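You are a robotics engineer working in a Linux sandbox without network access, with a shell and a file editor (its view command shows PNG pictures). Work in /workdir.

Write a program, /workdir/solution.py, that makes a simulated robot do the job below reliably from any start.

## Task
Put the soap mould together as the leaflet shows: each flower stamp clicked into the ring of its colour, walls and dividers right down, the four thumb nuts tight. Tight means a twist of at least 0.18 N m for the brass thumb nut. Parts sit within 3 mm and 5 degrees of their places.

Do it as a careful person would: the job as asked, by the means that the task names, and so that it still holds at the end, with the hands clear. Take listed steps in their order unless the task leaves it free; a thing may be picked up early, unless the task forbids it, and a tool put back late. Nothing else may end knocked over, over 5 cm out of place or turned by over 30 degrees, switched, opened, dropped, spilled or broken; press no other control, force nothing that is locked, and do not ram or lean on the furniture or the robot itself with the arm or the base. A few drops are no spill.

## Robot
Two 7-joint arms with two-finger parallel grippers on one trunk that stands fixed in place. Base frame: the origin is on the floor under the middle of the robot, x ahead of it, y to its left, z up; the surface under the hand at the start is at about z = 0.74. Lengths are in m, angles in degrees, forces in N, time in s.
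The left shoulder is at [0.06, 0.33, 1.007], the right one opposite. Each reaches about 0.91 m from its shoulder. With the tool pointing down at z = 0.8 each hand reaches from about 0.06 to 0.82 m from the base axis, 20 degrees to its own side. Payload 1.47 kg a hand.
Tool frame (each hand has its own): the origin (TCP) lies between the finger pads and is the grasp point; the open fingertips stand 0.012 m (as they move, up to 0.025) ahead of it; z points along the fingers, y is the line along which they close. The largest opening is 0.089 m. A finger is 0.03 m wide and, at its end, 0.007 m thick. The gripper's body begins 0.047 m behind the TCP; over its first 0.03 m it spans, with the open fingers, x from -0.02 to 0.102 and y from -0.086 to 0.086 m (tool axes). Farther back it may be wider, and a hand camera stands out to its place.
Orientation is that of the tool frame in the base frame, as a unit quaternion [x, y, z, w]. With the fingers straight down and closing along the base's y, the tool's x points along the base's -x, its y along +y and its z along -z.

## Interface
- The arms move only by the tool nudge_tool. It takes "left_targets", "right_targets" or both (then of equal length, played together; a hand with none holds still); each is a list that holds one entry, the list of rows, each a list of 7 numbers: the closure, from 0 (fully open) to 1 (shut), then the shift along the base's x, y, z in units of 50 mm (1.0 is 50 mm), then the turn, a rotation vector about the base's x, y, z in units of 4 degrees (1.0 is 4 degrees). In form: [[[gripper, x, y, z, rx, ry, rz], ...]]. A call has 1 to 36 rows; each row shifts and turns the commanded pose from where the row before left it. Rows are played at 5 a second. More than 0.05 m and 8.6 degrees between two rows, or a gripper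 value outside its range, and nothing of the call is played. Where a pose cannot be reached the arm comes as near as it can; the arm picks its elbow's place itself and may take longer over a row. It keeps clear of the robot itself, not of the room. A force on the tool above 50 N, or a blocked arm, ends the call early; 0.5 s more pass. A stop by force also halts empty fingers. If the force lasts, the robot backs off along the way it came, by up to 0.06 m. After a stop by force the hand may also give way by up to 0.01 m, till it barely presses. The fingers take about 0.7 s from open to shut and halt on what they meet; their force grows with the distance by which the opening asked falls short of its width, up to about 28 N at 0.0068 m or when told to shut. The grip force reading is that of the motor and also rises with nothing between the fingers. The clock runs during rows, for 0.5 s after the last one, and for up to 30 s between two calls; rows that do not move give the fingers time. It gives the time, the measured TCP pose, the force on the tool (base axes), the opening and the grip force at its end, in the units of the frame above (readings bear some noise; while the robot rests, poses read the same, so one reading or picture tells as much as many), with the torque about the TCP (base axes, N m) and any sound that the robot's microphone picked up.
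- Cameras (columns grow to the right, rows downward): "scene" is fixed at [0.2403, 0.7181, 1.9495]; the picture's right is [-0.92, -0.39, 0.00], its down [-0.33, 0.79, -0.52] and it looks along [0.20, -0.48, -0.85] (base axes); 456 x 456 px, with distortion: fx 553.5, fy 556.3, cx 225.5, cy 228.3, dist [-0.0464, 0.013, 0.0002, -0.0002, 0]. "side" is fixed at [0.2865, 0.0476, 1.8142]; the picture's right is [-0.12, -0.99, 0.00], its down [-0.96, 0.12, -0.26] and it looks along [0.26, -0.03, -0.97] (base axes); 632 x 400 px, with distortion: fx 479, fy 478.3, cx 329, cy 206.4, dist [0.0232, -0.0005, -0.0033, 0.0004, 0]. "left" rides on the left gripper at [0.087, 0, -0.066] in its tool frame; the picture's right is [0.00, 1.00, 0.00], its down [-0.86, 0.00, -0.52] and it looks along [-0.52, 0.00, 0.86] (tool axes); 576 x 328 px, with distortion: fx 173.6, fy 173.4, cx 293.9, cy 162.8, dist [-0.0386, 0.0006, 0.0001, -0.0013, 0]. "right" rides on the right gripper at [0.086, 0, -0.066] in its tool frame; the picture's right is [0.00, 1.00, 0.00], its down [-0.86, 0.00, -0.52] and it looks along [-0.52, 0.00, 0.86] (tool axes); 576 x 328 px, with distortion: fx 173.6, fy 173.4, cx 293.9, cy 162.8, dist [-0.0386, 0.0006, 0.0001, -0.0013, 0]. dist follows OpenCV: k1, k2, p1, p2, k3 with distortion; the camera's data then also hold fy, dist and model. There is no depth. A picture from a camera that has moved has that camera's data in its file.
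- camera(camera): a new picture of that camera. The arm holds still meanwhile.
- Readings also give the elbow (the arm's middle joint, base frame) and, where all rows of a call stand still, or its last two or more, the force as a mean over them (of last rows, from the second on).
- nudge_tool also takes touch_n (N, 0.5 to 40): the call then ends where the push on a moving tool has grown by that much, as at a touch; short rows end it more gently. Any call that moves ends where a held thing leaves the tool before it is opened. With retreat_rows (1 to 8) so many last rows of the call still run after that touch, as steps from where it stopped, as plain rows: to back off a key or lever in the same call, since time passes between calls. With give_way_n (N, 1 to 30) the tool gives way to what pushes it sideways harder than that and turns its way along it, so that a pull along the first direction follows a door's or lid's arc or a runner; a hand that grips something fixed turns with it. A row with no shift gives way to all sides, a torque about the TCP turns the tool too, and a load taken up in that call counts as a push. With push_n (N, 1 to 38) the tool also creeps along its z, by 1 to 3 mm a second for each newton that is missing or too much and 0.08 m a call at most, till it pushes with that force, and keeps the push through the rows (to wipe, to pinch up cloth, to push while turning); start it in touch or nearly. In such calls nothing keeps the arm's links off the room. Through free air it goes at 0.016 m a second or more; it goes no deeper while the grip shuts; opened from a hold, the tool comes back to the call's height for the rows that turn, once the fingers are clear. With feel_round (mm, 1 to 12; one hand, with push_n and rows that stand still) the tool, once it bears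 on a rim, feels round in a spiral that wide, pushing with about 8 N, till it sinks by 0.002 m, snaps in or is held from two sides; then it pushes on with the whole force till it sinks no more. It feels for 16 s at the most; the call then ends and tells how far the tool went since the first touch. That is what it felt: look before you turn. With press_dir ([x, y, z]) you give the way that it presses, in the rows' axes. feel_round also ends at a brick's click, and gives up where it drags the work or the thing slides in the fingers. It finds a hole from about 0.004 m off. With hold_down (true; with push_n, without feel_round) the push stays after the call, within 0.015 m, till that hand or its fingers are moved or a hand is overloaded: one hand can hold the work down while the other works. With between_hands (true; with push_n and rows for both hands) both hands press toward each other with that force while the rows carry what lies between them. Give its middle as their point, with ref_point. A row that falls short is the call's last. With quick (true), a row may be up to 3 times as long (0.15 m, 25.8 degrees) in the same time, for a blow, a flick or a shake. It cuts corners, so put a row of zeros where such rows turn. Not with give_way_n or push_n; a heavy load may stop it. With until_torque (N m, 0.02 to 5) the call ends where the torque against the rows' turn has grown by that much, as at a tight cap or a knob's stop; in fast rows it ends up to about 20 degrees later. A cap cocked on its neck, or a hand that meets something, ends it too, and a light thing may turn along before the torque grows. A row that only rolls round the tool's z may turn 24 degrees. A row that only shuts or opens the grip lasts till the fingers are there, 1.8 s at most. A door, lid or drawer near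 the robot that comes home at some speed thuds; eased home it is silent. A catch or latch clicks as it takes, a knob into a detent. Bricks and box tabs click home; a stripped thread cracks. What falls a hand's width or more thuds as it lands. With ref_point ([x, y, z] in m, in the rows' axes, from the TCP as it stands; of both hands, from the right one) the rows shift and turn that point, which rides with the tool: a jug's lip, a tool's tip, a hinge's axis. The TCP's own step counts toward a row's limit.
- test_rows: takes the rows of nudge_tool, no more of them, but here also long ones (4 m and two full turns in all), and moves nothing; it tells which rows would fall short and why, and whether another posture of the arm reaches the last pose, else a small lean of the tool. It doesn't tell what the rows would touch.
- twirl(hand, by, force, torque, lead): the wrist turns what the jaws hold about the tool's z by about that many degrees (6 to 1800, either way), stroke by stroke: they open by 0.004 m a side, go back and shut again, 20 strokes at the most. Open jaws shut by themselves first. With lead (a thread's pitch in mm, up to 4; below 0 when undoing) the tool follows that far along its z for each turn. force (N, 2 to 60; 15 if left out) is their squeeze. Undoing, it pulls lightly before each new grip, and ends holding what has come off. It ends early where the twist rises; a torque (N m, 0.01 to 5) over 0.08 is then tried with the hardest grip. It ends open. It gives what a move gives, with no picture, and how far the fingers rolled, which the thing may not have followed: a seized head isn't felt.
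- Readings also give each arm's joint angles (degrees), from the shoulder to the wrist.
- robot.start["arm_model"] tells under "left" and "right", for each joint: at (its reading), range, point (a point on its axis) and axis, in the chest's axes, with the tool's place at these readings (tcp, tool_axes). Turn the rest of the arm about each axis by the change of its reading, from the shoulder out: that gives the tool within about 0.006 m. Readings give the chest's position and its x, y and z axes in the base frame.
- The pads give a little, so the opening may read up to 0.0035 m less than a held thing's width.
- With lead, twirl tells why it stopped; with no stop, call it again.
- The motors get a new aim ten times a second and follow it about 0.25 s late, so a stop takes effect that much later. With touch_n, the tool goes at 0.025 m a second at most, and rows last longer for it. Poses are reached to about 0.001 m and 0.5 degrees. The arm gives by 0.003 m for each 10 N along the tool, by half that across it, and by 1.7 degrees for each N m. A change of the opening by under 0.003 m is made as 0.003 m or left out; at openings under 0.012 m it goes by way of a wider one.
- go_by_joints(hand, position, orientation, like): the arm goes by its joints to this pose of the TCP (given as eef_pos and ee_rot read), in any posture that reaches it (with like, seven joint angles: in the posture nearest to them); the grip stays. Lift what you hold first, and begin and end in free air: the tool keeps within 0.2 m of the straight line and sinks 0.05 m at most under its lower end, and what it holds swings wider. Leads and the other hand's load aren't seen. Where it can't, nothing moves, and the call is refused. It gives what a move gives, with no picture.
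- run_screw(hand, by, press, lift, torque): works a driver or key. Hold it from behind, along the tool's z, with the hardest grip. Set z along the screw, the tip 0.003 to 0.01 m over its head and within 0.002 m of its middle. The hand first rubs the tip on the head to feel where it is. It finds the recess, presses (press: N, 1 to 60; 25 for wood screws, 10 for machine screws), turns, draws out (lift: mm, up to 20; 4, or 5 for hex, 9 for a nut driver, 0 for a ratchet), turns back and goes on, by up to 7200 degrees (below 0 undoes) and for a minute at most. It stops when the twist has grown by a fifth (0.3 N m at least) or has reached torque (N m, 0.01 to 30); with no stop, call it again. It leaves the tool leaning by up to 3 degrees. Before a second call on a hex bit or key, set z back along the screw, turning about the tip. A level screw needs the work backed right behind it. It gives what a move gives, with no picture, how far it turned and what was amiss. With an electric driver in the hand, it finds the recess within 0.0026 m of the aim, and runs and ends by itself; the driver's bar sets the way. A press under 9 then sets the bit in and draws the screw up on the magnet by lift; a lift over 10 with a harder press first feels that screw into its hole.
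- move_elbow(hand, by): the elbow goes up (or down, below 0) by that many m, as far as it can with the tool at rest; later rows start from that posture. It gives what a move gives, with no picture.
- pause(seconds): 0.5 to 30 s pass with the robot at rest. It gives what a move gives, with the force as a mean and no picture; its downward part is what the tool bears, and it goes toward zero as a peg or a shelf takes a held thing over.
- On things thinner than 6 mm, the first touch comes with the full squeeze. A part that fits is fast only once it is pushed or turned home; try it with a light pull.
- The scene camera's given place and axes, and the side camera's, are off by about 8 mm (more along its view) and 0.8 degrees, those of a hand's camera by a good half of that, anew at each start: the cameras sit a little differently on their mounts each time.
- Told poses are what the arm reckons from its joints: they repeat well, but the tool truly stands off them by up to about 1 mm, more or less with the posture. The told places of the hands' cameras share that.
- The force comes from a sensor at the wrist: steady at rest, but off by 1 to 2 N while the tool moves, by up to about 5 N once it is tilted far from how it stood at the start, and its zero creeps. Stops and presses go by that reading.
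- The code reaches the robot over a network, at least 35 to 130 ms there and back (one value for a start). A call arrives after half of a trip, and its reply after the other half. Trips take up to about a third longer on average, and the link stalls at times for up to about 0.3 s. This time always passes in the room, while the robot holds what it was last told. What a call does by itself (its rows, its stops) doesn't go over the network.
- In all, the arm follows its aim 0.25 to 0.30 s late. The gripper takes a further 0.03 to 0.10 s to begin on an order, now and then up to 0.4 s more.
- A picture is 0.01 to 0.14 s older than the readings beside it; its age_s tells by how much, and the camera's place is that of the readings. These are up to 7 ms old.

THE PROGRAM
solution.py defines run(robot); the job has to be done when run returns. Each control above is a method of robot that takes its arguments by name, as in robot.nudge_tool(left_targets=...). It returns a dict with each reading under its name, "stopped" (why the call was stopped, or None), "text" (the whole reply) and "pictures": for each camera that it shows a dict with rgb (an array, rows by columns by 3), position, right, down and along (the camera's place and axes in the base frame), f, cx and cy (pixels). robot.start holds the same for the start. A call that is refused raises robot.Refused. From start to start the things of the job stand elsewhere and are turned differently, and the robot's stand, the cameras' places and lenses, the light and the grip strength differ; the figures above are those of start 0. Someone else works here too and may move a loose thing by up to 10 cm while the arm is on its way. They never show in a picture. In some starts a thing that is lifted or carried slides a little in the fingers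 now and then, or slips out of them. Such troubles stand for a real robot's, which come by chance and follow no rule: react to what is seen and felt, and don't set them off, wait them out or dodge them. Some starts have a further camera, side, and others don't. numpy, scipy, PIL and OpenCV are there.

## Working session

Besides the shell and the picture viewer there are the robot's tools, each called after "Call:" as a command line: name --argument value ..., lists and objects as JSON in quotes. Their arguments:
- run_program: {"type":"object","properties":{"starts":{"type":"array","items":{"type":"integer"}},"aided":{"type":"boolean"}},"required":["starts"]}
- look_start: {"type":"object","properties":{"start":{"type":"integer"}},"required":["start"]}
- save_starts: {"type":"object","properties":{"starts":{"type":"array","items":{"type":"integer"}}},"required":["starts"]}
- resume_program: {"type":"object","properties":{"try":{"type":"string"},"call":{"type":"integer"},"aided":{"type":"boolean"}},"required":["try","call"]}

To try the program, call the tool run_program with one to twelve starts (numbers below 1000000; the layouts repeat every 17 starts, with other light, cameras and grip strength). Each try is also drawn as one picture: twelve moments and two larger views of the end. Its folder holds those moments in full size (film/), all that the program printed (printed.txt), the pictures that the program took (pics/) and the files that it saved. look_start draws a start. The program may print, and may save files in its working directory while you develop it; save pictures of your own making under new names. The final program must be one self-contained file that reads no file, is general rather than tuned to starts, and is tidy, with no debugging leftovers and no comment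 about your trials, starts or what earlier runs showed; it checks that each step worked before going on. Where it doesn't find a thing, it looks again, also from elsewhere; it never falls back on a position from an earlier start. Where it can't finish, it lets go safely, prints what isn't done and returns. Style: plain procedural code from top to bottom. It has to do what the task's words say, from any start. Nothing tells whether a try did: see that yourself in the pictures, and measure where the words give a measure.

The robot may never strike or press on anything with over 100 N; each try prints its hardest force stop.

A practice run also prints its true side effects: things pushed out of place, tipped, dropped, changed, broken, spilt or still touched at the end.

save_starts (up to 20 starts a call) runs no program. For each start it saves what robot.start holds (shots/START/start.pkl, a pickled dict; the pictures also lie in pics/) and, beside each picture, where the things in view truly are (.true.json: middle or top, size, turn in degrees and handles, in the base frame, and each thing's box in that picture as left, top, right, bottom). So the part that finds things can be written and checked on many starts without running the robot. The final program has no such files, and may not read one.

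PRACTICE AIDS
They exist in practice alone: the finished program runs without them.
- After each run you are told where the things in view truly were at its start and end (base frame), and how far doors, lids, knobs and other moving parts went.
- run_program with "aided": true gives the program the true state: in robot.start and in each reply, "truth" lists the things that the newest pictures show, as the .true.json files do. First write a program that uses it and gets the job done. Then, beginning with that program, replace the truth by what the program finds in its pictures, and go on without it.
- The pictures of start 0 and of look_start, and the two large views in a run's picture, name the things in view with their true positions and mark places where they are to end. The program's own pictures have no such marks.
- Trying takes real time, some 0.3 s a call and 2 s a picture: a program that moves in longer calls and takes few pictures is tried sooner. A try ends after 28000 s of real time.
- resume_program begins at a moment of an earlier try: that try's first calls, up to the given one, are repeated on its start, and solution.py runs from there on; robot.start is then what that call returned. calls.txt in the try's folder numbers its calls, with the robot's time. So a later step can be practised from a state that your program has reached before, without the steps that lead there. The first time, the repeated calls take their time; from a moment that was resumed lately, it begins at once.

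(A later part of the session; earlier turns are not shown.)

```bash
cd /workdir; cat src/32_seek.py src/35_plan.py
```

```text
# ---------------------------------------------------------------- finding a part that may lie anyhow

def colour_volume(shots, colour, cells):
    """For each cell of a block of space, how surely something of that colour fills it that is not known yet."""
    points = cells.reshape(-1, 3)
    seen, coloured = np.zeros((2, len(shots), len(points)), bool)
    for k, shot in enumerate(shots):
        uv = project(shot, points)
        seen[k] = in_picture(shot, uv)
        coloured[k, seen[k]] = colour_map(shot, colour)[tuple(np.rint(uv[seen[k]]).astype(int).T[::-1])]
    i = np.flatnonzero(coloured.sum(0) >= np.maximum(2, 0.3 * seen.sum(0)))
    alike = [b for b in state["bodies"] if set(b.get("colour", "").split()) & set(colour.split())]
    votes, voters = 0, 0.7
    for k, shot in enumerate(shots):
        origin = eye(shot)[:3, 3]
        explained = coloured[k, i] & hidden(origin + 2 * (points[i] - origin), origin, alike)
        counted = seen[k, i] & ~explained & ~hidden(points[i], origin, state["bodies"])
        votes, voters = votes + (counted & coloured[k, i]), voters + counted
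    volume = np.zeros(len(points))
    volume[i] = (votes / voters) ** 2 * (points[i, 2] > TABLE)
    return volume.reshape(cells.shape[:3])


def likely_poses(part, volume, corner):
    """Distinct poses in which the part fills the volume: random ones, bettered step by step."""
    random, long = state["random"], part["kind"] not in ROUND
    edges = state["shapes"][part["kind"]]["edges"][:, :3] - middle(part)
    inner = 0.92 * random.choice(edges, 70)
    probes, weights = np.vstack([inner, inner + 0.011 * inner / np.abs(inner).max(0)]), np.repeat([1, -0.8], 70)
    cells = random.choice(volume.size, 20000 if long else 1500, p=volume.ravel() ** 4 / (volume ** 4).sum())
    places = corner + VOXEL * np.transpose(np.unravel_index(cells, volume.shape))
    tries = np.c_[places, random.uniform(-1, 1, places.shape) * (np.pi, 0.4 * long, np.pi)]
    scores = np.zeros(len(tries))
    for i, step in enumerate(np.geomspace(0.008, 0.001, 120)):
        change = random.normal(0, step, tries.shape) * (random.random(tries.shape) < 0.6)
        new = tries + change * (1, 1, 1, 10 * long, 10 * long, 60 * long)
        cloud = Rotation.from_euler("ZYX", new[:, 3:]).as_matrix() @ probes.T + (new[:, :3] - corner)[:, :, None]
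        score = map_coordinates(volume, cloud.transpose(1, 0, 2) / VOXEL, order=1) @ weights
        tries[score > scores], scores = new[score > scores], np.maximum(score, scores)
        best = np.argsort(-scores)[:1500 if i < 20 else 300]
        tries, scores = tries[best], scores[best]
    found, clouds = [], []
    for guess in tries:
        T = twist(np.r_[guess[:3], Rotation.from_euler("ZYX", guess[3:]).as_rotvec()])
        if all(cloud.query(apply(T, edges))[0].mean() > (0.005 if long else 0.0028) for cloud in clouds):
            found.append(T @ pose(*-middle(part)))
            clouds.append(cKDTree(apply(T, edges)))
    return found[:10 if long else 50]


def support(shots, body):
    """Like the share that agreement gives, but the more points are confirmed, the better."""
    share, count = agreement(shots, body)
    return share * count / (count + 50)


def best_fit(shots, part, starts, spread, reaches, frame=None, favour=0.0):
    """Fits the part from each of these poses and leaves it in the best; tells how well the pictures support that.

    The spread holds in the frame if one is given, else in the part's. The first pose has a lead of favour.
    """
    results = []
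    for start in starts:
        part["pose"] = start
        fit(shots, [([part], start @ pose(*middle(part)) if frame is None else frame, spread)], reaches)
        results.append((support(shots, part) - favour * bool(results), part["pose"]))
    best, part["pose"] = max(results, key=lambda result: result[0])
    return best


def upside_down(shots, part):
    """Whether a stamp's dark hole or a divider's notches show on the other side than its pose says."""
    vote, near = 0, others(part)
    for shot in shots:
        origin = apply(inv(part["pose"]), eye(shot)[:3, 3])
        if part["kind"] == "stamp":
            rings = [circle(0, 0, STAMP * (origin[2] > 0), radius, 12)[:, :3] for radius in (0.002, 0.009)]
            inner, outer = (colours_at(shot, apply(part["pose"], ring), near).mean() + 1 for ring in rings)
            vote += (origin[2] / norm(origin)) ** 3 * np.nan_to_num(np.clip(0.73 - inner / outer, -0.1, 0.1))
        elif part["kind"] in DIVIDERS:
            places, up = NOTCHES[part["kind"]]
            points = [(x + aside, 0, WALL / 2 + edge * z) for edge in (-up, up) for aside in (0, -0.006, 0.006)
                      for x in places for z in np.linspace(0.005, 0.02, 6)]
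            colours = colours_at(shot, apply(part["pose"], points), near).reshape(2, 3, -1, 3)
            wrong, right = norm(colours[:, 1:] - colours[:, :1], axis=3).min(1)
            vote += np.nansum(wrong - right)
    return vote > 0


def straighten(shots, part, before):
    """Of the poses that look alike, takes the likeliest after the pose before; levels a part that may lie level."""
    T = part["pose"]
    if upside_down(shots, part) or (part["kind"] in ONE_WAY
                                    and (T[2, 2] if abs(T[2, 2]) > 0.7 else T[:3, 0] @ before[:3, 0]) < 0):
        T = T @ about(middle(part), np.diag([-1, 1, -1, 1]))
    if part["kind"] in ROUND:
        T = T @ pose(yaw=np.degrees(np.arctan2(-T[2, 0], T[2, 1])))
    part["pose"], (heading, pitch, roll) = T, attitude(T)
    level = 90 * round(roll / 90)
    if abs(pitch) < 2 and abs(roll - level) < 10:
        x, y, z = centre(part) - (0, 0, size_of(part, level)[2] / 2)
        z = next((top for top in (TABLE, TABLE + RACK, TABLE + BOARD) if -0.0025 < z - top < 0.0012), z)
        best_fit(shots, part, [resting(part, x, y, z, heading, level), T], (3, 3, 0.1, 0.01, 0.01, 0.01), (2, 2),
                 pose(x, y, z), 0.08)


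def seek(shots, part, around):
    """Looks for the part near the point around, in any attitude; tells whether it is there."""
    before, corner = part["pose"], np.array([around[0] - 0.22, around[1] - 0.22, TABLE - 0.003])
    cells = corner + VOXEL * np.moveaxis(np.indices((110, 110, 28)), 0, 3)
    volume = colour_volume(shots, part["colour"], cells)
    spread = (5, 5, 5, 20, 20, 0.01) if part["kind"] in ROUND else (5, 5, 5, 15, 4, 4)
    flips = [about(middle(part), np.diag([x, y, x * y, 1])) for x in (1, -1) for y in (1, -1)]
    for _ in range(4):
        if volume.max() < 0.3:
            break
        best_fit(shots, part, likely_poses(part, volume, corner), spread, (6, 4, 3, 2))
        merit = best_fit(shots, part, [part["pose"] @ flip for flip in flips], spread, (3, 2, 2))
        twins = [b for b in others(part) if b["kind"] == part["kind"]]
        if merit > 0.53 and all(norm(centre(part) - centre(twin)) > 0.004 for twin in twins):
            straighten(shots, part, before)
            return True
        volume[(np.abs(apply(inv(part["pose"]), cells) - middle(part)) < size_of(part, 0) / 2 + 0.02).all(3)] = 0
    part["pose"] = before
    return False


# ---------------------------------------------------------------- planning

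def bearing(hand, T):
    """The direction from the shoulder to the wrist with the tool at T."""
    x, y, _ = apply(T, [0, 0, -0.247]) - SHOULDER[hand]
    return np.degrees(np.arctan2(y, x))


def stretch(hand, T):
    """How far from the shoulder the wrist's middle is with the tool at T."""
    out = apply(T, [0, 0, -0.247]) - SHOULDER[hand]
    along = out @ T[:3, 2]
    return np.hypot(along, norm(out - along * T[:3, 2]) - 0.076)


def drawn_in(hand, T):
    """T, shifted toward the shoulder as far as the arm's reach demands."""
    inward = (SHOULDER[hand] - T[:3, 3])[:2]
    while stretch(hand, T) > REACH:
        T = pose(*(0.002 * inward / norm(inward))) @ T
    return T


def forearm(hand, T):
    """The forearm's direction in the tool's frame, with the tool at T and the elbow up."""
    upper, lower, far = 0.2975, 0.351, stretch(hand, T)
    climb = np.arcsin(np.clip((apply(T, [0, 0, -0.247]) - SHOULDER[hand])[2] / far, -1, 1))
    slope = climb - np.arccos(min(1, (far ** 2 + lower ** 2 - upper ** 2) / (2 * far * lower))) - np.radians(13)
    return apply(pose(yaw=bearing(hand, T)), [np.cos(slope), 0, np.sin(slope)]) @ T[:3, :3]


def strain(hand, T):
    """How awkward it is for this arm to work at T; infinite where it can't."""
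    far = stretch(hand, T)
    if not 0.25 + 0.15 * T[2, 2] < far < EASY_REACH or T[1, 3] * SIDE[hand] < -0.2:
        return np.inf
    x, y, z = forearm(hand, T)
    spare = min(np.degrees(np.arctan2(abs(y), -x)), abs(wrap(yaw_of(T) - bearing(hand, T))))  # of the last joint
    if spare < 12 or z > np.cos(np.radians(15)):
        return np.inf
    return max(0, 50 - spare) / 25 + max(0, far - 0.55, 0.22 - far) * 10 + max(0, -0.17 - T[1, 3] * SIDE[hand]) * 60


def grips(part, roll, any_grip):
    """Ways to take the part from above when it is rolled over by this angle, a multiple of a quarter turn.

    A way tells the tool's pose in the part's frame (grip), the part's in the tool's once the fingers have drawn it
    straight (held), the opening before and after, and a cost. Without any_grip, only those that suit its place.
    """
    kind, size, found = part["kind"], size_of(part, roll), []
    x, z = (0, 0) if roll else KINDS[kind]["grip"]
    if kind in ROUND:
        yaws, shifts = range(0, 360, 90 if roll % 180 else 15), [0] + [-0.005, 0.005, -0.01, 0.01] * any_grip
    else:
        yaws, shifts = (0, 180), [0] + [-0.02, 0.02] * (any_grip or kind in ONE_WAY)
        shifts += [-0.04, 0.04, -0.06, 0.06, -0.075, 0.075] * any_grip
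    leans = [0] + [-10, 10, -20, 20, -30, 30, -40, 40] * any_grip
    slants = [0] + [-3, 3, -6, 6] * (kind in DIVIDERS or any_grip and kind in ONE_WAY)
    slants += [-15, 15, -25, 25] * (kind in DIVIDERS and not roll)
    floors = {-0.007: 0, -0.001: 5} if size[2] < 0.005 else {0.0015: 0}  # the fingertips' lowest height, and its cost
    foot = inv(resting(part, 0, 0, 0, 0, roll))
    rim = [(0, 0, extent(part)[1, 2] - 0.002 * k) for k in range(6)]  # where the pads meet a round part
    for yaw, margin in product(yaws, (0.024, 0.012, 0.006)[:2 + any_grip]):
        thick = size[0] if yaw % 180 else size[1]
        points = np.vstack([gripper_points(thick), finger_points(thick + margin)])
        for shift, lean, slant, floor in product(shifts, leans, slants, floors):
            straight = pose(yaw=yaw) @ tool_pose(x + shift, 0, z, 0, lean)
            T = straight @ about((0, 0, 0.015), rolled(slant))
            lift = max(0, floor - apply(T, points)[:, 2].min())
            held = inv(foot @ raised(straight, lift))
            across, _, along = apply(held, rim).T
            tips = apply(raised(T, lift), finger_points(thick))[:, 2].reshape(2, -1).min(1)
            if tips.max() < size[2] - 0.003 and (
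                    kind not in ROUND or ((np.abs(across) < 0.012) & (along < fingertip(thick) - 0.002)).sum() >= 3):
                cost = abs(shift) * 100 + abs(lean) / 5 + abs(slant) ** 0.7 + (0.024 / margin - 1) + floors[floor]
                found.append({"cost": cost, "grip": foot @ raised(T, lift), "held": held,
                              "opening": thick + margin, "thick": thick})
    return found


def best_first(ways):
    return sorted(ways, key=lambda way: way["cost"])


def grasps(part, any_grip, roll=0):
    """Those of the grips with which a hand can take the part where it lies; the best ones first.

    Grips like those that were tried since the last part was fitted come later, and so do those near the leaflet.
    """
    near, found = [body for body in others(part) if gap(outline(part), [body]) < 0.13], []
    for way in grips(part, roll, any_grip):
        T = part["pose"] @ way["grip"]
        strains = {hand: strain(hand, T) for hand in SIDE if T[2, 2] < -0.65}
        if min(strains.values(), default=np.inf) == np.inf:
            continue
        coming = apply(T, gripper_points(way["opening"]))
        closing = apply(raised(T, 0.002), finger_points(way["thick"] + 0.002))
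        if min(coming[:, 2].min(), closing[:, 2].min() + 0.0015) < TABLE or gap(closing, near) == 0:
            continue
        body = apply(T, hand_points())
        room = min(gap(np.vstack([coming, coming + 0.02 * way_in(T)]), near), gap(body, [part]))
        tries = sum(np.exp(-(norm((U - T)[:3, 3]) / 0.015) ** 2) * (U[:3, 1] @ T[:3, 1]) ** 4 for U in state["tried"])
        if room > min(0.001 + 0.002 * tries, 0.006):
            cost = way["cost"] + max(0, 0.01 - room) * 400 + 10 * (1 + T[2, 2] + abs(T[2, 1]))
            cost += 3 * (tries + near_leaflet(body))
            found += [dict(way, hand=hand, cost=cost + s) for hand, s in strains.items() if s < np.inf]
    return best_first(found)


def way_in(T):
    """The steepest direction along which the open fingers can come to T."""
    up = (0, 0, 1) - T[2, 1] * T[:3, 1]
    return up / norm(up)


def handovers(part):
    """Ways to take a long part that lies on its side and pass it to the other hand, which then has it by its top."""
    found, roll = [], 90 * np.sign(part["pose"][2, 1])
    seconds = [way for way in grips(part, 0, False)
               if np.allclose(way["held"] @ way["grip"], np.eye(4)) and way["opening"] > way["thick"] + 0.02]
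    for first, second in product(grasps(part, True, roll), seconds):
        between = first["held"] @ second["grip"]
        apart = np.abs(apply(between, [(0, 0, 0.025), (0, -0.086, -0.047), (0, 0.086, -0.047)])[:, 0]).min()
        if between[0, 0] > 0.9 and between[1, 3] * SIDE[first["hand"]] > 0 and apart > 0.054:
            found.append(dict(second, first=first, hand=OTHER[first["hand"]], cost=first["cost"] + second["cost"] + 5))
    return best_first(found)


def settings(part, ways, rolls):
    """The best of these ways, each with a roll at which the hand can stand the part on the table that way."""
    found = []
    for way, roll in product(ways, rolls):
        T = resting(part, 0, 0, 0, 0, roll) @ inv(way["held"])
        fall = max(0, -apply(T, finger_points(way["thick"]))[:, 2].min())
        if abs(T[2, 1]) < 0.1 and T[2, 2] < -0.3 and apply(T, hand_points())[:, 2].min() + fall > 0.003:
            found.append(dict(way, roll=roll, cost=way["cost"] + 300 * fall + abs(wrap(4 * roll)) / 20))
    return best_first(way for hand in SIDE for way in best_first(w for w in found if w["hand"] == hand)[:25])


def as_it_lies(part):
    """Ways to take the part and put it down on the same side."""
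    roll = 90 * quarters(part)
    return settings(part, grasps(part, True, roll), [roll])


def rightings(part):
    """Ways to take a part that has fallen over and stand it upright; a round one that is upside down, on its rim."""
    if part["kind"] not in ROUND:
        return settings(part, handovers(part), [0])
    ways = [dict(way, held=way["held"] @ pose(yaw=yaw_of(way["grip"]) + 90))
            for way in grasps(part, True, 90 * quarters(part))]
    return settings(part, ways, [90, -90] if quarters(part) == 2 else [0, 20, -20])


def plan_fitting(part, place, ways):
    """The best of these ways to take the part and put it in that place: (cost, way, place)."""
    kind, plans = part["kind"], [(np.inf,)]
    turns = range(0, 360, 45) if kind == "nut" else (0,) if kind in ONE_WAY else (0, 180)
    for way, turn in product(ways, turns):
        turned = place @ pose(yaw=turn - (yaw_of(way["grip"]) if kind in ROUND else 0))
        start, T = part["pose"] @ way["grip"], state["board"]["pose"] @ turned @ inv(way["held"])
        cost = way["cost"] + strain(way["hand"], raised(T, KINDS[kind]["entry"])) + 0.3 * (way["hand"] != state["busy"])
        cost += abs(wrap(yaw_of(T) - yaw_of(start))) / 300 + 10 * norm((T - start)[:2, 3]) ** 2
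        plans.append((cost, way, turned))
    return min(plans, key=lambda plan: plan[0])


def over_place(part, place):
    return not quarters(part) and norm((state["board"]["pose"] @ place - part["pose"])[:2, 3]) < 0.004


def own_places(part):
    """The open places that this part may go to; if it is over one of them already, that one."""
    places = open_places(part["kind"], part["colour"])
    return [place for place in places if over_place(part, place)] or places


def can_be_fitted(part):
    ways = grasps(part, False)
    return any(plan_fitting(part, place, ways)[0] < np.inf for place in own_places(part))


def plan_step(parts):
    """Shares the open places out among the parts; gives the best part that can be fitted now, with its plan."""
    places, plans = open_places(parts[0]["kind"]), {}
    for i, part in enumerate(parts):
        ways, own = grasps(part, False), own_places(part)
        if part["kind"] in DIVIDERS and not ways:
            ways = handovers(part)
        for j, place in enumerate(places):
            plans[i, j] = plan_fitting(part, place, ways if any(np.allclose(place, p) for p in own) else [])
    costs = np.reshape([min(plan[0], 100) for plan in plans.values()], (len(parts), -1))
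    i, j = min(zip(*linear_sum_assignment(costs)), key=lambda pair: costs[pair])
    return (parts[i], *plans[i, j][1:]) if costs[i, j] < 100 else None


def untilted(T):
    return tool_pose(*T[:3, 3], yaw_of(T))


def free_places(part, roll, keep_off=()):
    """Spots on the table, the roomy and near ones first, where the part could lie: (x, y, z, heading)."""
    cells = np.mgrid[0.3:0.72:0.02, -0.7:0.71:0.02].reshape(2, -1).T
    cells = [cell for cell in cells[np.argsort(norm(cells - centre(part)[:2], axis=1))]
             if all(norm(cell - T[:2, 3]) > 0.04 for T in state["tried"])]
    turns = [0] if part["kind"] in ROUND and not quarters(part) else sorted(range(-150, 181, 30), key=abs)
    margin = 0.07 if part["kind"] in ROUND and quarters(part) or part["kind"] in DIVIDERS else 0.015
    for room, (x, y), turn in product((0.028, 0.014), cells, turns):
        spot = (x, y, TABLE, attitude(part["pose"])[0] + turn)
        points = outline(dict(part, pose=resting(part, *spot, roll)))
        if on_table(points, margin) and gap(points, others(part, pose(x, y)) + list(keep_off)) > room:
            yield spot


def put_downs(part, ways, keep_off):
    """For each free spot, the best of these ways to put the part there, and its pose there."""
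    for spot in free_places(part, ways[0]["roll"], keep_off) if ways else ():
        for way in ways:
            goal = resting(part, *spot, way["roll"])
            T = goal @ inv(way["held"])
            if strain(way["hand"], T) < 1.3 and gap(apply(T, hand_points()), others(part, goal, 0.4)) > 0.008:
                yield way, goal
                break


def plan_shift(part, ways, suits=None, keep_off=()):
    """One of these ways and a free spot for the part that passes the test suits, if any: (part, way, pose) or None."""
    here = part["pose"]
    for way, goal in islice(put_downs(part, ways, keep_off), 0, None, 11 if suits is rightings else 1):
        part["pose"] = goal
        good = suits is None or suits(part)
        part["pose"] = here
        if good:
            return part, way, goal


def plan_rearranging(part):
    """A shift that brings the part nearer to where it can be taken for its place."""
    if not quarters(part):
        return plan_shift(part, as_it_lies(part), can_be_fitted)
    return (part["kind"] not in DIVIDERS and plan_shift(part, rightings(part))
            or plan_shift(part, as_it_lies(part), rightings))


def plan_making_room(part):
    """A shift that takes the nearest loose neighbour away from the part."""
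    for other in sorted(loose(), key=lambda other: gap(outline(part), [other])):
        if other is not part and gap(outline(part), [other]) < 0.025:
            plan = plan_shift(other, as_it_lies(other), keep_off=[dict(other)])
            if plan:
                return plan


def places_of(kind):
    """Where parts of this kind belong, in the board's frame."""
    both_ends = {"side wall": pose(y=-STUD_Y), "end wall": pose(0.087, yaw=90),
                 "cross divider": pose(0.0275, yaw=90), "bar": pose(STUD_X, 0, WALL, 90)}
    if kind in both_ends:
        return [both_ends[kind], pose(yaw=180) @ both_ends[kind]]
    return {"stamp": [pose(x, y) for x, y in RINGS], "long divider": [pose()],
            "nut": [pose(x, y, WALL + BAR) for x, y in STUDS]}[kind]


def open_places(kind, colour=None):
    """The places for this kind that are still empty; for a stamp, the rings of its colour."""
    taken = [b["place"][:3, 3] for b in mould() if b["kind"] == kind]
    return [place for i, place in enumerate(places_of(kind))
            if all(norm(place[:3, 3] - p) > 0.01 for p in taken)
            and (kind != "stamp" or colour in (None, state["rings"][i]))]


def plan_board(clear_of):
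    """Where the board should stand, off the parts clear_of and with all its places in reach; the parts in its way."""
    board, options = state["board"], [(np.inf, state["board"]["pose"], [])]
    things = [b for b in state["bodies"] if b is not board and "place" not in b]
    points = [apply(inv(board["pose"]), outline(b))[:, :2] for b in things]
    now = [(np.abs(p) - (0.13, 0.105)).max(1).min() for p in points]
    takers = {(b["kind"], hand) for b, hand in product(loose(), SIDE)
              if strain(hand, tool_pose(*centre(b)[:2], TABLE + WALL, 180)) < 2}
    for dx, dy in np.mgrid[-20:5, -16:17].reshape(2, -1).T / 100:
        T, moved = pose(dx, dy) @ board["pose"], bool(dx or dy)
        margin = inland(apply(T, list(product((-0.095, 0.095), (-0.07, 0.07), [0])))).min()
        if moved and not margin or any(gap(outline(part), [dict(board, pose=T)]) < 0.035 for part in clear_of):
            continue
        cost = 5 * np.hypot(dx, dy) + moved + 50 * max(0, 0.075 - margin)
        for kind in {b["kind"] for b in loose()}:
            x, z = KINDS[kind]["grip"]
            for place in places_of(kind):
                G = T @ place @ tool_pose(0, 0, z + KINDS[kind]["entry"], 0)
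                able = [hand for hand in SIDE if stretch(hand, G) < EASY_REACH - abs(x) - 0.004 - 0.008 * moved]
                if takers.isdisjoint(product([kind], able)):  # the part would have to be put down on its way
                    cost += {"nut": 0.3, "stamp": 0.4, "side wall": 5}.get(kind, 1.2)
                cost += np.inf if len(able) < 1 + (kind in DIVIDERS) else 0
        if cost < np.inf:
            way = np.linspace(0.1, 1, 10)[:, None, None] * (inv(board["pose"]) @ T)[:2, 3]
            room = [(np.abs(p - way) - (0.13, 0.105)).max(2).min() for p in points]
            met = [b for b, r, n in zip(things, room, now) if r < min(0.012, n - 0.002)]
            if not any(b["kind"] in DIVIDERS + ("rack",) or any(b is part for part in clear_of) for b in met):
                options.append((cost + sum(1 if b["kind"] in ROUND else 2 for b in met), T, met))
    return min(options, key=lambda option: option[0])[1:]
```

```bash
cd /workdir; cat src/40_motion.py
```

```text
# ---------------------------------------------------------------- moving the arms

def call(name, **arguments):
    try:
        reply = getattr(state["robot"], name)(**arguments)
    except state["robot"].Refused as refusal:
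        raise Trouble(f"{name} was refused: {refusal}")
    if "left_eef_pos" in reply:
        state["reading"] = reply
    state["snapped"] |= "snap" in str(reply.get("heard"))
    return reply


def read(hand, name):
    return np.array(state["reading"][f"{hand}_{name}"], float)


def tool(hand):
    T = np.eye(4)
    T[:3, :3] = Rotation.from_quat(read(hand, "ee_rot")).as_matrix()
    T[:3, 3] = read(hand, "eef_pos")
    return T


def look(hand):
    return make_shot(hand, call("camera", camera=hand)["pictures"][hand])


def route(start, goal, step, turn=None):
    """Poses from start to goal, with a rest there."""
    turn = wrap(yaw_of(goal) - yaw_of(start)) if turn is None else turn
    shift = (goal - start)[:3, 3]
    first, last = (untwist(inv(untilted(T)) @ T) for T in (start, goal))
    count = int(max(1, np.ceil(norm(shift) / step), np.ceil(np.hypot(turn, np.degrees(norm(last - first))) / 8)))
    return [tool_pose(*(start[:3, 3] + k * shift), yaw_of(start) + k * turn) @ twist(first + k * (last - first))
            for k in np.arange(1, count + 1) / count] + [goal]


def winding(hand, goal):
    """How far the tool turns to goal, the way round that keeps the wrist's last joint off its ends."""
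    start = state["aim"][hand]
    now = bearing(hand, start) + 180 + SIDE[hand] * read(hand, "joint angles")[6]
    return bearing(hand, goal) + (yaw_of(goal) - bearing(hand, goal)) % 360 - now - wrap(yaw_of(start) - now)


def play(hand, poses, **options):
    """Sends the tool through these poses; tells why it stopped short, if it did."""
    for i in range(0, len(poses), 36):
        rows = []
        for T in poses[i:i + 36]:
            aim = state["aim"][hand]
            turn = Rotation.from_matrix(T[:3, :3] @ aim[:3, :3].T).as_rotvec(degrees=True)
            rows.append([float(v) for v in (state["closure"][hand], *(T - aim)[:3, 3] / 0.05, *turn / 4)])
            state["aim"][hand] = T
        reply = call("nudge_tool", **{f"{hand}_targets": [rows]}, **options)
        if reply["stopped"] or "out of reach" in reply["text"]:
            state["aim"][hand] = tool(hand)
            return reply["stopped"] or "out of reach"


def move(hand, poses, **options):
    """A run through free air, as far out as the arm reaches."""
    poses = [drawn_in(hand, T) for T in poses]
    for _ in range(2):
        stopped = play(hand, poses, **options)
        state["aim"][hand] = tool(hand)
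        miss = norm((tool(hand) - poses[-1])[:3, 3])
        if stopped or miss > 0.025:
            raise Trouble(f"the {hand} arm did not get to its place ({stopped})")
        if miss < 0.0015:
            break
        poses = route(tool(hand), poses[-1], 0.01)


def rise(hand, by):
    """Goes up, along the pads."""
    start = state["aim"][hand]
    move(hand, route(start, pose(*by * way_in(start)) @ start, 0.015))


def way_round(hand, start, goal):
    """Two points by which a nut gets from start to goal, away from the table's edge and the mould's cavities."""
    spots = [start[:3, 3], goal[:3, 3]]
    for x, y in product(np.arange(0.34, 0.72, 0.04), np.arange(-0.2, 0.55, 0.05) * SIDE[hand]):
        if stretch(hand, tool_pose(x, y, goal[2, 3], 0)) < EASY_REACH:
            spots.append((x, y, goal[2, 3]))
    ways = np.array([(spots[0], b, c, spots[1]) for b, c in product(spots, spots)])
    legs = np.diff(ways, axis=1)
    points = ways[:, :3] + np.linspace(0.03, 0.97, 16)[:, None, None, None] * legs
    outside = (np.abs(apply(inv(state["board"]["pose"]), points)[..., :2]) - (0.13, 0.11)).max(3)
    high = outside < 0.06
    risk = 0.1 + 0.1 * high + (outside < -0.01) + np.exp(-inland(points) / np.where(high, 0.1, 0.03))
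    return ways[(risk.mean(0) * norm(legs, axis=2)).sum(1).argmin(), 1:3, :2]


def skim(poses, points, bodies):
    """The same way, but no higher than these points of the tool need to clear the table and the bodies."""
    heights = []
    for T in poses:
        below = apply(raised(T, -0.005), points)
        while below[:, 2].min() > TABLE + 0.018 and gap(below, bodies) > 0.015 and not near_leaflet(below):
            T, below = raised(T, -0.005), below - (0, 0, 0.005)
        heights.append(T[2, 3])
    low = [at_height(T, z) for T, z in zip(poses, maximum_filter1d(heights, 3))]
    return low[:1] + [T for a, b in zip(low, low[1:]) for T in route(a, b, 0.022)[:-1]]


def travel(hand, goal):
    """Goes to goal over all that is on the table, and turns, with the tool upright, short of the leaflet.

    A part that could roll away is carried low.
    """
    start, part, points = state["aim"][hand], state["load"][hand], gripper_points(0)
    kind, step = part and part["kind"], 0.04
    if part:
        points = np.vstack([gripper_points(part["way"]["thick"]), outline(dict(part, pose=part["held"]))])
        step = 0.02 if kind in ROUND else 0.03
    a, d = (raised(T, max(0, CLEAR_Z - min(apply(U, points)[:, 2].min() for U in (T, untilted(T)))))
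            for T in (start, goal))
    via = way_round(hand, a, d) if kind == "nut" else [(min(T[0, 3], TURN_X), T[1, 3]) for T in (a, d)]
    b, c = (tool_pose(x, y, T[2, 3], yaw_of(T)) for T, (x, y) in zip((a, d), via))
    poses = [a] + route(a, b, step)[:-1] + route(b, c, step, winding(hand, goal))[:-1] + route(c, d, step)[:-1]
    if kind in ROUND and max(a[2, 2], d[2, 2]) < -0.95 and not state["lost"]:
        poses = skim(poses, points, others(part, within=2))
    move(hand, route(start, poses[0], 0.02) + poses[1:] + poses[-1:] + route(poses[-1], goal, 0.02))


def feel_to(hand, goal):
    """Goes straight to goal, slowly, and stops at a touch."""
    move(hand, route(state["aim"][hand], goal, 0.005), touch_n=6)


def set_posture(hand, goal):
    """Goes to goal by the joints, with the elbow up."""
    wound = (yaw_of(goal) - bearing(hand, goal)) % 360
    like = [-SIDE[hand] * bearing(hand, goal), 0, 0, 110, 0, 70, SIDE[hand] * (wound - 180)]
    call("go_by_joints", hand=hand, position=goal[:3, 3].tolist(), like=[float(q) for q in like],
         orientation=Rotation.from_matrix(goal[:3, :3]).as_quat().tolist())
    state["aim"][hand] = tool(hand)


def rest_pose(hand):
    return tool_pose(0.42, 0.42 * SIDE[hand], 1.04, 270 * SIDE[hand])


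def park(hand):
    if norm((tool(hand) - rest_pose(hand))[:3, 3]) > 0.03:
        travel(hand, rest_pose(hand))


def use(hand):
    """Takes the other arm out of the way, and brings this one's elbow back up if it has swung round."""
    park(OTHER[hand])
    state["busy"] = hand
    if abs(read(hand, "joint angles")[0]) > 85:
        park(hand)
        set_posture(hand, rest_pose(hand))


def settle(hand, goal):
    """Corrects the aim till the tool reads goal; a small hop gets each correction past the arm's dead band."""
    for _ in range(4):
        miss = untwist(inv(tool(hand)) @ goal)
        if norm(miss[:2]) < 0.0003 and abs(miss[2]) < 0.0007 and np.degrees(norm(miss[3:])) < 0.2:
            break
        aim = state["aim"][hand] @ twist(miss)
        stopped = play(hand, route(state["aim"][hand], raised(aim, 0.003), 0.01)[:-1] + [aim] * 2)
        if stopped:
            raise Trouble(f"the {hand} arm did not get to its place ({stopped})")


def set_opening(hand, width):
    state["closure"][hand] = float(np.clip(1 - width / WIDEST, 0, 1))
    play(hand, [state["aim"][hand]] * 2)


def bear_down(hand, force, floor):
    """Sinks in small steps, giving way sideways, till the tool bears with this force, is at floor or hears a snap."""
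    zero, state["snapped"] = read(hand, "wrist_force"), False
    inward = (SHOULDER[hand] - tool(hand)[:3, 3])[:2]
    for _ in range(80):
        push = read(hand, "wrist_force") - zero
        if push[2] > force or tool(hand)[2, 3] < floor or state["snapped"]:
            break
        step = np.clip((force - push[2]) * 0.0004, 0.0012, 0.004)
        aside = 0.0003 * push[:2] * (norm(push[:2]) > 1.2)
        if push[2] > 3:  # under a load the arm would wander outward
            aside += 0.35 * step * inward / norm(inward)
        if play(hand, [pose(*aside, -step) @ state["aim"][hand]]):
            break
    play(hand, route(state["aim"][hand], tool(hand), 0.01))
    state["aim"][hand] = tool(hand)
```

```bash
cd /workdir; cat src/50_job.py
```

```text
# ---------------------------------------------------------------- looking round

def look_from(hand, views):
    """Pictures from these views: (x, y, z, yaw), the yaw as for the left hand."""
    use(hand)
    set_opening(hand, WIDEST)
    shots = []
    for x, y, z, yaw in views:
        travel(hand, drawn_in(hand, tool_pose(x, y, z, yaw * SIDE[hand])))
        shots.append(look(hand))
    return shots


def look_over_table(hand):
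    """Pictures of this hand's half of the table; after each setback from slightly different places."""
    dx, dy = 0.03 * np.sin(np.array([2.0, 1.1]) * state["setbacks"])
    return look_from(hand, [(x + dx, (y + dy) * SIDE[hand], z, yaw) for x, y, z, yaw in TABLE_VIEWS])


def look_round_board(hand):
    x, y = state["board"]["pose"][:2, 3]
    return look_from(hand, [(x, y, z, yaw) for z, yaw in BOARD_VIEWS])


def hand_for(point):
    return "left" if point[1] > 0 else "right"


def look_round(point):
    """Near pictures of this point of the table from six sides."""
    hand, views = hand_for(point), []
    for turn in range(30, 360, 60):
        yaw = bearing(hand, tool_pose(*point[:2], 0.9, 0)) - SIDE[hand] * turn
        x, y, _ = apply(pose(*point[:2], 0, yaw), (-0.07, 0, 0))
        views.append((np.clip(x, 0.32, 0.68), y, 0.9, yaw * SIDE[hand]))
    return look_from(hand, views)


def look_at_work(hand, part):
    """This hand's picture of the part over the mould; of a long part also the other hand's, from the side."""
    if part["kind"] in ROUND:
        return [look(hand)]
    helper, side, T = OTHER[hand], -SIDE[hand], part["pose"]
    x, y = (0, 0.17) if abs(T[0, 0]) > 0.7 else (-0.2, 0.09)
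    goal = drawn_in(helper, tool_pose(T[0, 3] + x, T[1, 3] + side * y, 0.94, 270 * side, 25))
    if norm((tool(helper) - goal)[:3, 3]) > 0.02:
        set_opening(helper, WIDEST)
        travel(helper, goal)
    return [look(helper), look(hand)]


def find_board(shots):
    """Finds the board for the first time and learns the cameras' colours and mounts; gives the near pictures."""
    for hand in SIDE:
        learn_table_tint(hand, [s for s in shots if s["hand"] == hand])
    for _, x, y, yaw in candidates(shots, "board", "brown", 2):
        state["board"], near, shares = {"kind": "board", "pose": pose(x, y, TABLE + BOARD, yaw)}, [], []
        for hand in (state["busy"], OTHER[state["busy"]]):
            near += look_round_board(hand)
            shares.append(calibrate(hand, [s for s in shots + near if s["hand"] == hand]))
        if min(shares) > 0.65:
            state["bodies"] = [state["board"]]
            state["rings"] = ring_colours(near)
            return near
    raise Trouble("the board is not to be seen")


def survey():
    """Finds the board and the parts that stand upright."""
    shots = look_over_table("left") + look_over_table("right")
    shots += find_board(shots)
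    for kind, colour, count in KIT:
        find(shots, kind, colour, count)
    sort_dividers(shots)
    map_table(shots)


def measure_mould(shots, groups=()):
    """Fits the board with what is on it, and any further groups; tells how well the pictures agree with it.

    A second hand's camera is placed by what it sees of the mould, for the arms don't reckon quite alike.
    """
    board, helpers, mounts = state["board"], list({s["hand"] for s in shots} - {state["busy"]}), dict(state["mount"])
    set_mould(pose(*board["pose"][:2, 3], TABLE + BOARD, yaw_of(board["pose"])))
    fit(shots, [(mould(), board["pose"], (3, 3, 0.5, 0.01, 0.01, 1))] + list(groups), (6, 3, 2, 2), helpers)
    for shot in shots:
        shot["told"] = eye(shot) @ inv(mounts[shot["hand"]])
    state["mount"] = mounts
    shares, counts = np.array([agreement(shots, body) for body in mould()]).T
    return shares @ counts / max(counts.sum(), 40)


def find_board_again():
    """Finds the board, which may have been moved."""
    before, results = state["board"]["pose"], []
    shots = look_round_board(hand_for(before[:3, 3]))
    starts = [pose(x, y, TABLE + BOARD, yaw_of(before) + wrap(2 * (yaw - yaw_of(before))) / 2)
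              for _, x, y, yaw in candidates(shots, "board", "brown", 2)]
    for start in [before] + starts:
        set_mould(start)
        fit(shots, [(mould(), start, (10, 10, 0.01, 0.01, 0.01, 3))], (10, 7))
        results.append((measure_mould(shots), state["board"]["pose"]))
    share, best = max(results, key=lambda result: result[0])
    set_mould(best if share > 0.5 else before)
    if share <= 0.5:
        raise Trouble("the board is not to be seen")


def review(point, follow=True):
    """Looks round this point: loose parts that don't lie as thought count as lost, and lost ones are sought."""
    shots = look_round(point)
    for rack in [b for b in others(None, pose(*point[:2]), 0.2) if b["kind"] == "rack"]:
        starts = [pose(x, y) @ rack["pose"] for x, y in product((0, -0.015, 0.015, -0.03, 0.03), repeat=2)]
        if best_fit(shots, rack, starts, (10, 10, 0.01, 0.01, 0.01, 5), (8, 5, 3, 2)) < 0.5:
            rack["pose"] = starts[0]
    for part in loose():
        before = part["pose"]
        if norm(centre(part)[:2] - point[:2]) < 0.15 and (measure(shots, part) < 0.75 or upside_down(shots, part)):
            part["pose"] = before
            state["bodies"] = [b for b in state["bodies"] if b is not part]
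            state["lost"].append(part)
    found = []
    for part in sorted(state["lost"], key=lambda p: -KINDS[p["kind"]]["length"]):
        if seek(shots, part, point):
            state["lost"] = [p for p in state["lost"] if p is not part]
            state["bodies"].append(part)
            found.append(part)
    for part in found:
        if follow and norm(centre(part)[:2] - point[:2]) > 0.1:
            review(centre(part), False)


def search(part):
    """Looks for a lost part all over the table, beginning where it was last."""
    last = centre(part)[:2]
    for spot in [last] + sorted(SEARCH_SPOTS, key=lambda spot: norm(spot - last)):
        review(spot)
        if all(p is not part for p in state["lost"]):
            return
    state["setbacks"] += 3
    raise Trouble(f"a {part['kind']} is not to be found")


# ---------------------------------------------------------------- handling parts

def spans(hand, thick):
    """Whether the fingers are shut on something of this thickness."""
    return max(thick - 0.006, 0.0012) < read(hand, "opening") < thick + 0.004


def holds(hand):
    return bool(state["load"][hand]) and spans(hand, state["load"][hand]["way"]["thick"])


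def shut_on(part, way):
    set_opening(way["hand"], 0)
    if not spans(way["hand"], way["thick"]):
        raise Trouble(f"the fingers missed the {part['kind']}")
    part["way"], part["held"], state["load"][way["hand"]] = way, way["held"], part


def let_go(hand):
    state["load"][hand] = None
    set_opening(hand, read(hand, "opening") + 0.012)


def fit_load(shots, hand):
    """Fits the part in this hand, where it may have slid; gives how far off it may still be."""
    part = state["load"][hand]
    slides = [pose(x) for x in (0, -0.006, 0.006, -0.012, 0.012)] + [pose(z=0.006)]
    spread, favour = (0.5, 2, 2, 0.3, 0.3, 0.01), 0.1
    if part["kind"] not in ROUND:
        slides += [twist([0, 0, 0, 0, tilt, 0]) for tilt in (-0.09, 0.09)]
        spread, favour = (2, 0.5, 2, 0.2, 1.5, 0.5), 0.03
    starts = [tool(hand) @ slide @ part["held"] for slide in slides]
    best_fit(shots, part, starts, spread, (6, 3, 2, 2), tool(hand), favour)
    if not holds(hand) or agreement(shots, part)[0] < 0.5:
        raise Trouble(f"the {part['kind']} has slipped in the fingers")
    return spread


def hand_over(part, way):
    """Passes the part from the hand that has it by its edges to the other one, which takes it by its faces."""
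    giver, taker = way["first"]["hand"], way["hand"]
    travel(giver, tool_pose(0.55, 0.2 * SIDE[giver], 0.9, 180) @ rolled(-45 * SIDE[giver]))
    part["pose"], state["busy"] = tool(giver) @ part["held"], taker
    set_opening(taker, way["opening"])
    travel(taker, part["pose"] @ way["grip"] @ pose(z=-0.18))
    for back in (0.06, 0):
        fit_load([look(giver), look(taker)], giver)
        feel_to(taker, part["pose"] @ way["grip"] @ pose(z=-back))
    shut_on(part, way)
    let_go(giver)
    rise(giver, 0.18)
    park(giver)


def take(part, way):
    """Closes the fingers on the part, having seen on the way and at the last moment that it is there.

    It gives False, with the hand over the part, if that lies the other way round than was thought.
    """
    first = way.get("first", way)
    hand, before, shots, state["part"] = first["hand"], part["pose"], [], part
    state["tried"].append(before @ first["grip"])
    use(hand)
    set_opening(hand, first["opening"])
    travel(hand, pose(*HOVER * way_in(before @ first["grip"])) @ before @ first["grip"])
    for last in (False, True):
        shots.append(look(hand))
        overall, (share, count) = measure(shots, part, (6, 3, 2, 2)), agreement(shots[-1:], part)
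        if overall < 0.55 or share < 0.45 and count >= 10:
            raise Trouble(f"the {part['kind']} is not where it was")
        if part["pose"][:3, 0] @ before[:3, 0] < 0:
            state["tried"].pop()
            return False
        if not last or norm((part["pose"] @ first["grip"] - tool(hand))[:3, 3]) > 0.0015:
            feel_to(hand, part["pose"] @ first["grip"])
    part["origin"] = part["pose"]
    shut_on(part, first)
    if way is not first:
        hand_over(part, way)
    return True


def put_down(hand, spot):
    part = state["load"][hand]
    goal = spot @ inv(part["held"])
    fall = max(0, TABLE - apply(goal, finger_points(read(hand, "opening")))[:, 2].min())
    state["tried"].append(goal)
    travel(hand, raised(goal, fall + 0.015))
    state["tried"].pop()
    bear_down(hand, 4, goal[2, 3] - 0.01)
    let_go(hand)
    part["pose"] = pose(*(tool(hand) - goal)[:2, 3]) @ spot
    rise(hand, HOVER)


def put_back(hand):
    """Puts the held part where it was taken, or on a free spot if it had fallen."""
    part = state["load"][hand]
    spot = part["pose"] = part["origin"]
    if spot[2, 2] < 0.9999 or spot[2, 3] > TABLE + RACK + 0.003:
        plan = plan_shift(part, settings(part, [part["way"]], range(0, 360, 90)))
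        if not plan:
            raise Trouble(f"there is no room for the {part['kind']}")
        spot = plan[2]
    put_down(hand, spot)


def shift_part(part, way, spot):
    hand, turned = way["hand"], quarters(part)
    if take(part, way):
        put_down(hand, spot)
        if turned or measure([look(hand)], part, (6, 3, 2, 2)) < 0.7:
            review(centre(part))


def stud_grip(hand):
    """Where this hand takes the nearer stud on its side of the board."""
    z = KINDS["board"]["grip"][1] + 0.009 * (len(open_places("bar")) < 2)
    studs = apply(state["board"]["pose"], [(x, y, z) for x, y in STUDS])
    near = studs[np.argsort(studs[:, 0])[:2]]
    return tool_pose(*near[np.argmax(near[:, 1] * SIDE[hand])], 270 * SIDE[hand])


def shift_board(goal):
    """Slides the board toward goal by two of its studs; a short way only, if just one is in reach."""
    board = state["board"]
    hands = [hand for hand in SIDE if strain(hand, stud_grip(hand)) < np.inf]
    if not hands or len(open_places("nut")) < 4:
        raise Trouble("the board is out of reach")
    use(hands[0])
    for hand in hands:
        set_opening(hand, 0.035)
        travel(hand, raised(stud_grip(hand), HOVER))
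        if measure_mould([look(hand)]) < 0.55:
            raise Trouble("the board is not where it was")
        feel_to(hand, stud_grip(hand))
    for hand in hands:
        set_opening(hand, 0)
        if not spans(hand, 0.008):
            raise Trouble("the fingers missed the board's stud")
    shift, start = (goal - board["pose"])[:2, 3], tool(hands[0])
    shift *= 1 if len(hands) == 2 else min(1, 0.04 / norm(shift))
    rows = [[1.0, *(float(v) for v in shift / 34 / 0.05), 0, 0, 0, 0]] * 34 + [[1.0] + [0] * 6] * 2
    stopped = call("nudge_tool", touch_n=25, **{f"{hand}_targets": [rows] for hand in hands})["stopped"]
    set_mould(pose(*(tool(hands[0]) - start)[:2, 3]) @ board["pose"])
    for hand in hands:
        state["aim"][hand] = tool(hand)
        let_go(hand)
        rise(hand, HOVER)
    if measure_mould([look(hand) for hand in hands]) < 0.55 or stopped:
        raise Trouble("the board did not follow the hands")


def measure_load(hand):
    """Measures the held part and the mould together."""
    part = state["load"][hand]
    part["pose"] = tool(hand) @ part["held"]
    shots = look_at_work(hand, part)
    if measure_mould(shots) < 0.4:
        raise Trouble("the board is not where it was")
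    measure_mould(shots, [([part], tool(hand), fit_load(shots, hand))])
    part["held"] = inv(tool(hand)) @ part["pose"]
    slide = np.abs(untwist(part["held"] @ inv(part["way"]["held"])))
    if slide[0] > (0.0025 if part["kind"] == "nut" else 0.008) or slide[2] > 0.008 or np.degrees(slide[4]) > 6:
        raise Trouble(f"the {part['kind']} has slid too far in the fingers")


def line_up(hand, over):
    """Brings the held part, which is near it, to the pose over in the board's frame."""
    for _ in range(3):
        measure_load(hand)
        goal = state["board"]["pose"] @ over @ inv(state["load"][hand]["held"])
        miss = untwist(inv(goal) @ tool(hand))
        settle(hand, goal)
        if norm(miss[:2]) < 0.003 and np.degrees(norm(miss[3:])) < 2:
            return


def insert(hand, place):
    """Lowers the held part into its place; where it bears on something, it tries again a little aside."""
    part = state["load"][hand]
    kind, entry = part["kind"], KINDS[part["kind"]]["entry"]
    travel(hand, state["board"]["pose"] @ place @ pose(z=entry + 0.012) @ inv(part["held"]))
    for x, y in (0, 0), (0, 0), (0.0015, 0), (-0.0015, 0), (0, 0.0015), (0, -0.0015):
        line_up(hand, place @ pose(x, y, entry + 0.006))
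        home = (state["board"]["pose"] @ place @ inv(part["held"]))[2, 3] + entry * (kind == "nut")
        bear_down(hand, 3 if kind == "nut" else 10, home - 0.005)
        if kind not in ROUND and 0.002 < tool(hand)[2, 3] - home < entry - 0.008:
            bear_down(hand, 20, home - 0.005)
        if not holds(hand):
            raise Trouble(f"the {kind} has slipped out of the fingers")
        if tool(hand)[2, 3] - home < 0.004:
            return
        rise(hand, home + entry + 0.01 - tool(hand)[2, 3])
    raise Trouble(f"the {kind} does not go into its place")


def click_in(hand, place):
    """Presses the stamp at this place home with the shut fingers."""
    top = tool_pose(*apply(state["board"]["pose"] @ place, (0, 0, STAMP + fingertip(0))), yaw_of(tool(hand)))
    rise(hand, top[2, 3] + 0.014 - tool(hand)[2, 3])
    set_opening(hand, 0)
    if norm((top - tool(hand))[:2, 3]) > 0.002:
        move(hand, route(state["aim"][hand], raised(top, 0.014), 0.01))
    for _ in range(2):
        bear_down(hand, 43, top[2, 3] - 0.004)
        if state["snapped"]:
            return
    raise Trouble("the stamp did not click")


def tighten(hand):
    state["load"][hand] = None
    for _ in range(6):
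        reply = call("twirl", hand=hand, by=1800, force=15, torque=0.25, lead=1.25)
        state["aim"][hand], state["closure"][hand] = tool(hand), float(1 - read(hand, "opening") / WIDEST)
        if reply["stopped"]:
            break
    if "torque asked" not in str(reply["stopped"]):
        raise Trouble(f"the nut did not come tight ({reply['stopped']})")


def sits_right(shots, part, place):
    part["pose"] = state["board"]["pose"] @ place
    spread = (1.5, 1.5, 2, 0.1, 0.1, 0.01) if part["kind"] in ROUND else (1.5, 1.5, 2, 0.1, 1, 0.7)
    measure_mould(shots, [([part], part["pose"], spread)])
    off = untwist(inv(state["board"]["pose"] @ place) @ part["pose"])
    return agreement(shots, part)[0] > 0.5 and np.abs(off[:3]).max() < 0.003 and np.degrees(norm(off[3:])) < 3


def check_seat(hand, part, place):
    """Looks whether the part sits in its place; from then on it counts as part of the mould."""
    part["pose"] = state["board"]["pose"] @ place
    if not sits_right(look_at_work(hand, part), part, place) and not sits_right(look_round(centre(part)), part, place):
        raise Trouble(f"the {part['kind']} does not sit right")
    part["place"] = place
    part["pose"] = pose(*part["pose"][:2, 3], (state["board"]["pose"] @ place)[2, 3], yaw_of(part["pose"]))


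def fit_part(part, way, place):
    hand = way["hand"]
    if not take(part, way):
        return
    if part["kind"] != "nut" or not over_place(part, place):
        insert(hand, place)
    if part["kind"] == "nut":
        tighten(hand)
    else:
        let_go(hand)
    if part["kind"] == "stamp" and not state["snapped"]:
        click_in(hand, place)
    rise(hand, HOVER)
    check_seat(hand, part, place)
    state.update({"part": None, "tried": [], "setbacks": 0})


# ---------------------------------------------------------------- the job

def bring_board(clear_of=()):
    """Does one thing to bring the board into reach and off these parts; tells whether anything was left to do."""
    goal, met = plan_board(clear_of)
    if met:
        here = state["board"]["pose"]
        track = [dict(state["board"], pose=here + k * (goal - here)) for k in (0.5, 1)]
        plan = plan_shift(met[0], as_it_lies(met[0]), keep_off=track)
        if not plan:
            raise Trouble(f"a {met[0]['kind']} is in the board's way")
        shift_part(*plan)
    elif np.allclose(goal, state["board"]["pose"], atol=0.005):
        return False
    else:
        shift_board(goal)
    return True


def advance(kind):
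    """Fits a part of this kind, or does one thing toward that; what has fallen on the mould comes first."""
    for part in state["lost"]:
        if part["kind"] == kind:
            return search(part)
    fallen = [p for p in loose() if centre(p)[2] > TABLE + BOARD and gap(outline(p), mould()) < 0.003]
    parts = fallen[:1] or sorted((p for p in loose() if p["kind"] == kind), key=lambda p: p["pose"][0, 3])
    plan = parts[0]["kind"] == kind and plan_step(parts)
    if plan:
        return fit_part(*plan)
    for planner, part in product((plan_rearranging, plan_making_room), parts):
        state["part"], plan = part, planner(part)
        if plan:
            return shift_part(*plan)
        if not fallen and gap(outline(part), mould()) < 0.01 and bring_board([part]):
            return
    if fallen or not bring_board(parts[:1]):
        raise Trouble(f"a {parts[0]['kind']} cannot be taken")


def do_next():
    """Does the next thing that the job needs; tells whether there was one."""
    if len(mould()) == 1 and bring_board():
        return True
    for kind in STEPS:
        if open_places(kind):
            advance(kind)
            return True
    return False


def withdraw():
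    """Puts down what the hands hold and takes them to rest."""
    for hand in sorted(SIDE, key=holds):
        state["aim"][hand], part = tool(hand), state["load"][hand]
        if holds(hand):
            with suppress(Trouble):
                put_back(hand)
        if holds(hand):
            play(hand, route(tool(hand), at_height(tool(hand), TABLE), 0.002), touch_n=4)
        if state["load"][hand]:
            part["pose"] = tool(hand) @ part["held"]
        if state["closure"][hand] == 1:
            let_go(hand)
        if tool(hand)[2, 3] < 0.93:
            with suppress(Trouble):
                rise(hand, 0.15)
        with suppress(Trouble):
            park(hand)
        set_posture(hand, rest_pose(hand))


def take_stock():
    """Finds everything at first; after a setback, the board and the part that was being handled."""
    if not state["bodies"]:
        return survey()
    find_board_again()
    if state["part"]:
        review(centre(state["part"]))


def assemble():
    for hand in SIDE:
        set_posture(hand, rest_pose(hand))
    while True:
        try:
            take_stock()
            for _ in range(60):
                if not do_next():
                    return
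            raise Trouble("the work does not get on")
        except (Trouble, ValueError) as trouble:  # pictures that show too little can leave a fit without numbers
            state["setbacks"] += 1
            if state["setbacks"] > 8:
                raise
            print(f"Looking again: {trouble}.")
        with suppress(Trouble):
            withdraw()


def unfitted():
    if not state["bodies"]:
        return "all parts"
    return ", ".join(f"{len(open_places(kind))} x {kind}" for kind in STEPS if open_places(kind))


def run(robot):
    state.update({"robot": robot, "reading": robot.start, "shapes": make_shapes(), "random": np.random.default_rng(0),
                  "bodies": [], "lost": [], "part": None, "tried": [], "busy": None, "snapped": False, "setbacks": 0,
                  "table tint": {}, "mount": dict.fromkeys(SIDE, np.eye(4)),
                  "closure": dict.fromkeys(SIDE, 0.0), "load": dict.fromkeys(SIDE)})
    state["aim"] = {hand: tool(hand) for hand in SIDE}
    try:
        assemble()
        print("The mould is assembled.")
    except (Trouble, ValueError) as trouble:
        print(f"Not finished: {trouble}. Still to be fitted: {unfitted()}.")
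    try:
        withdraw()
    except Trouble as trouble:
        print(f"The hands are not back at rest: {trouble}.")
```

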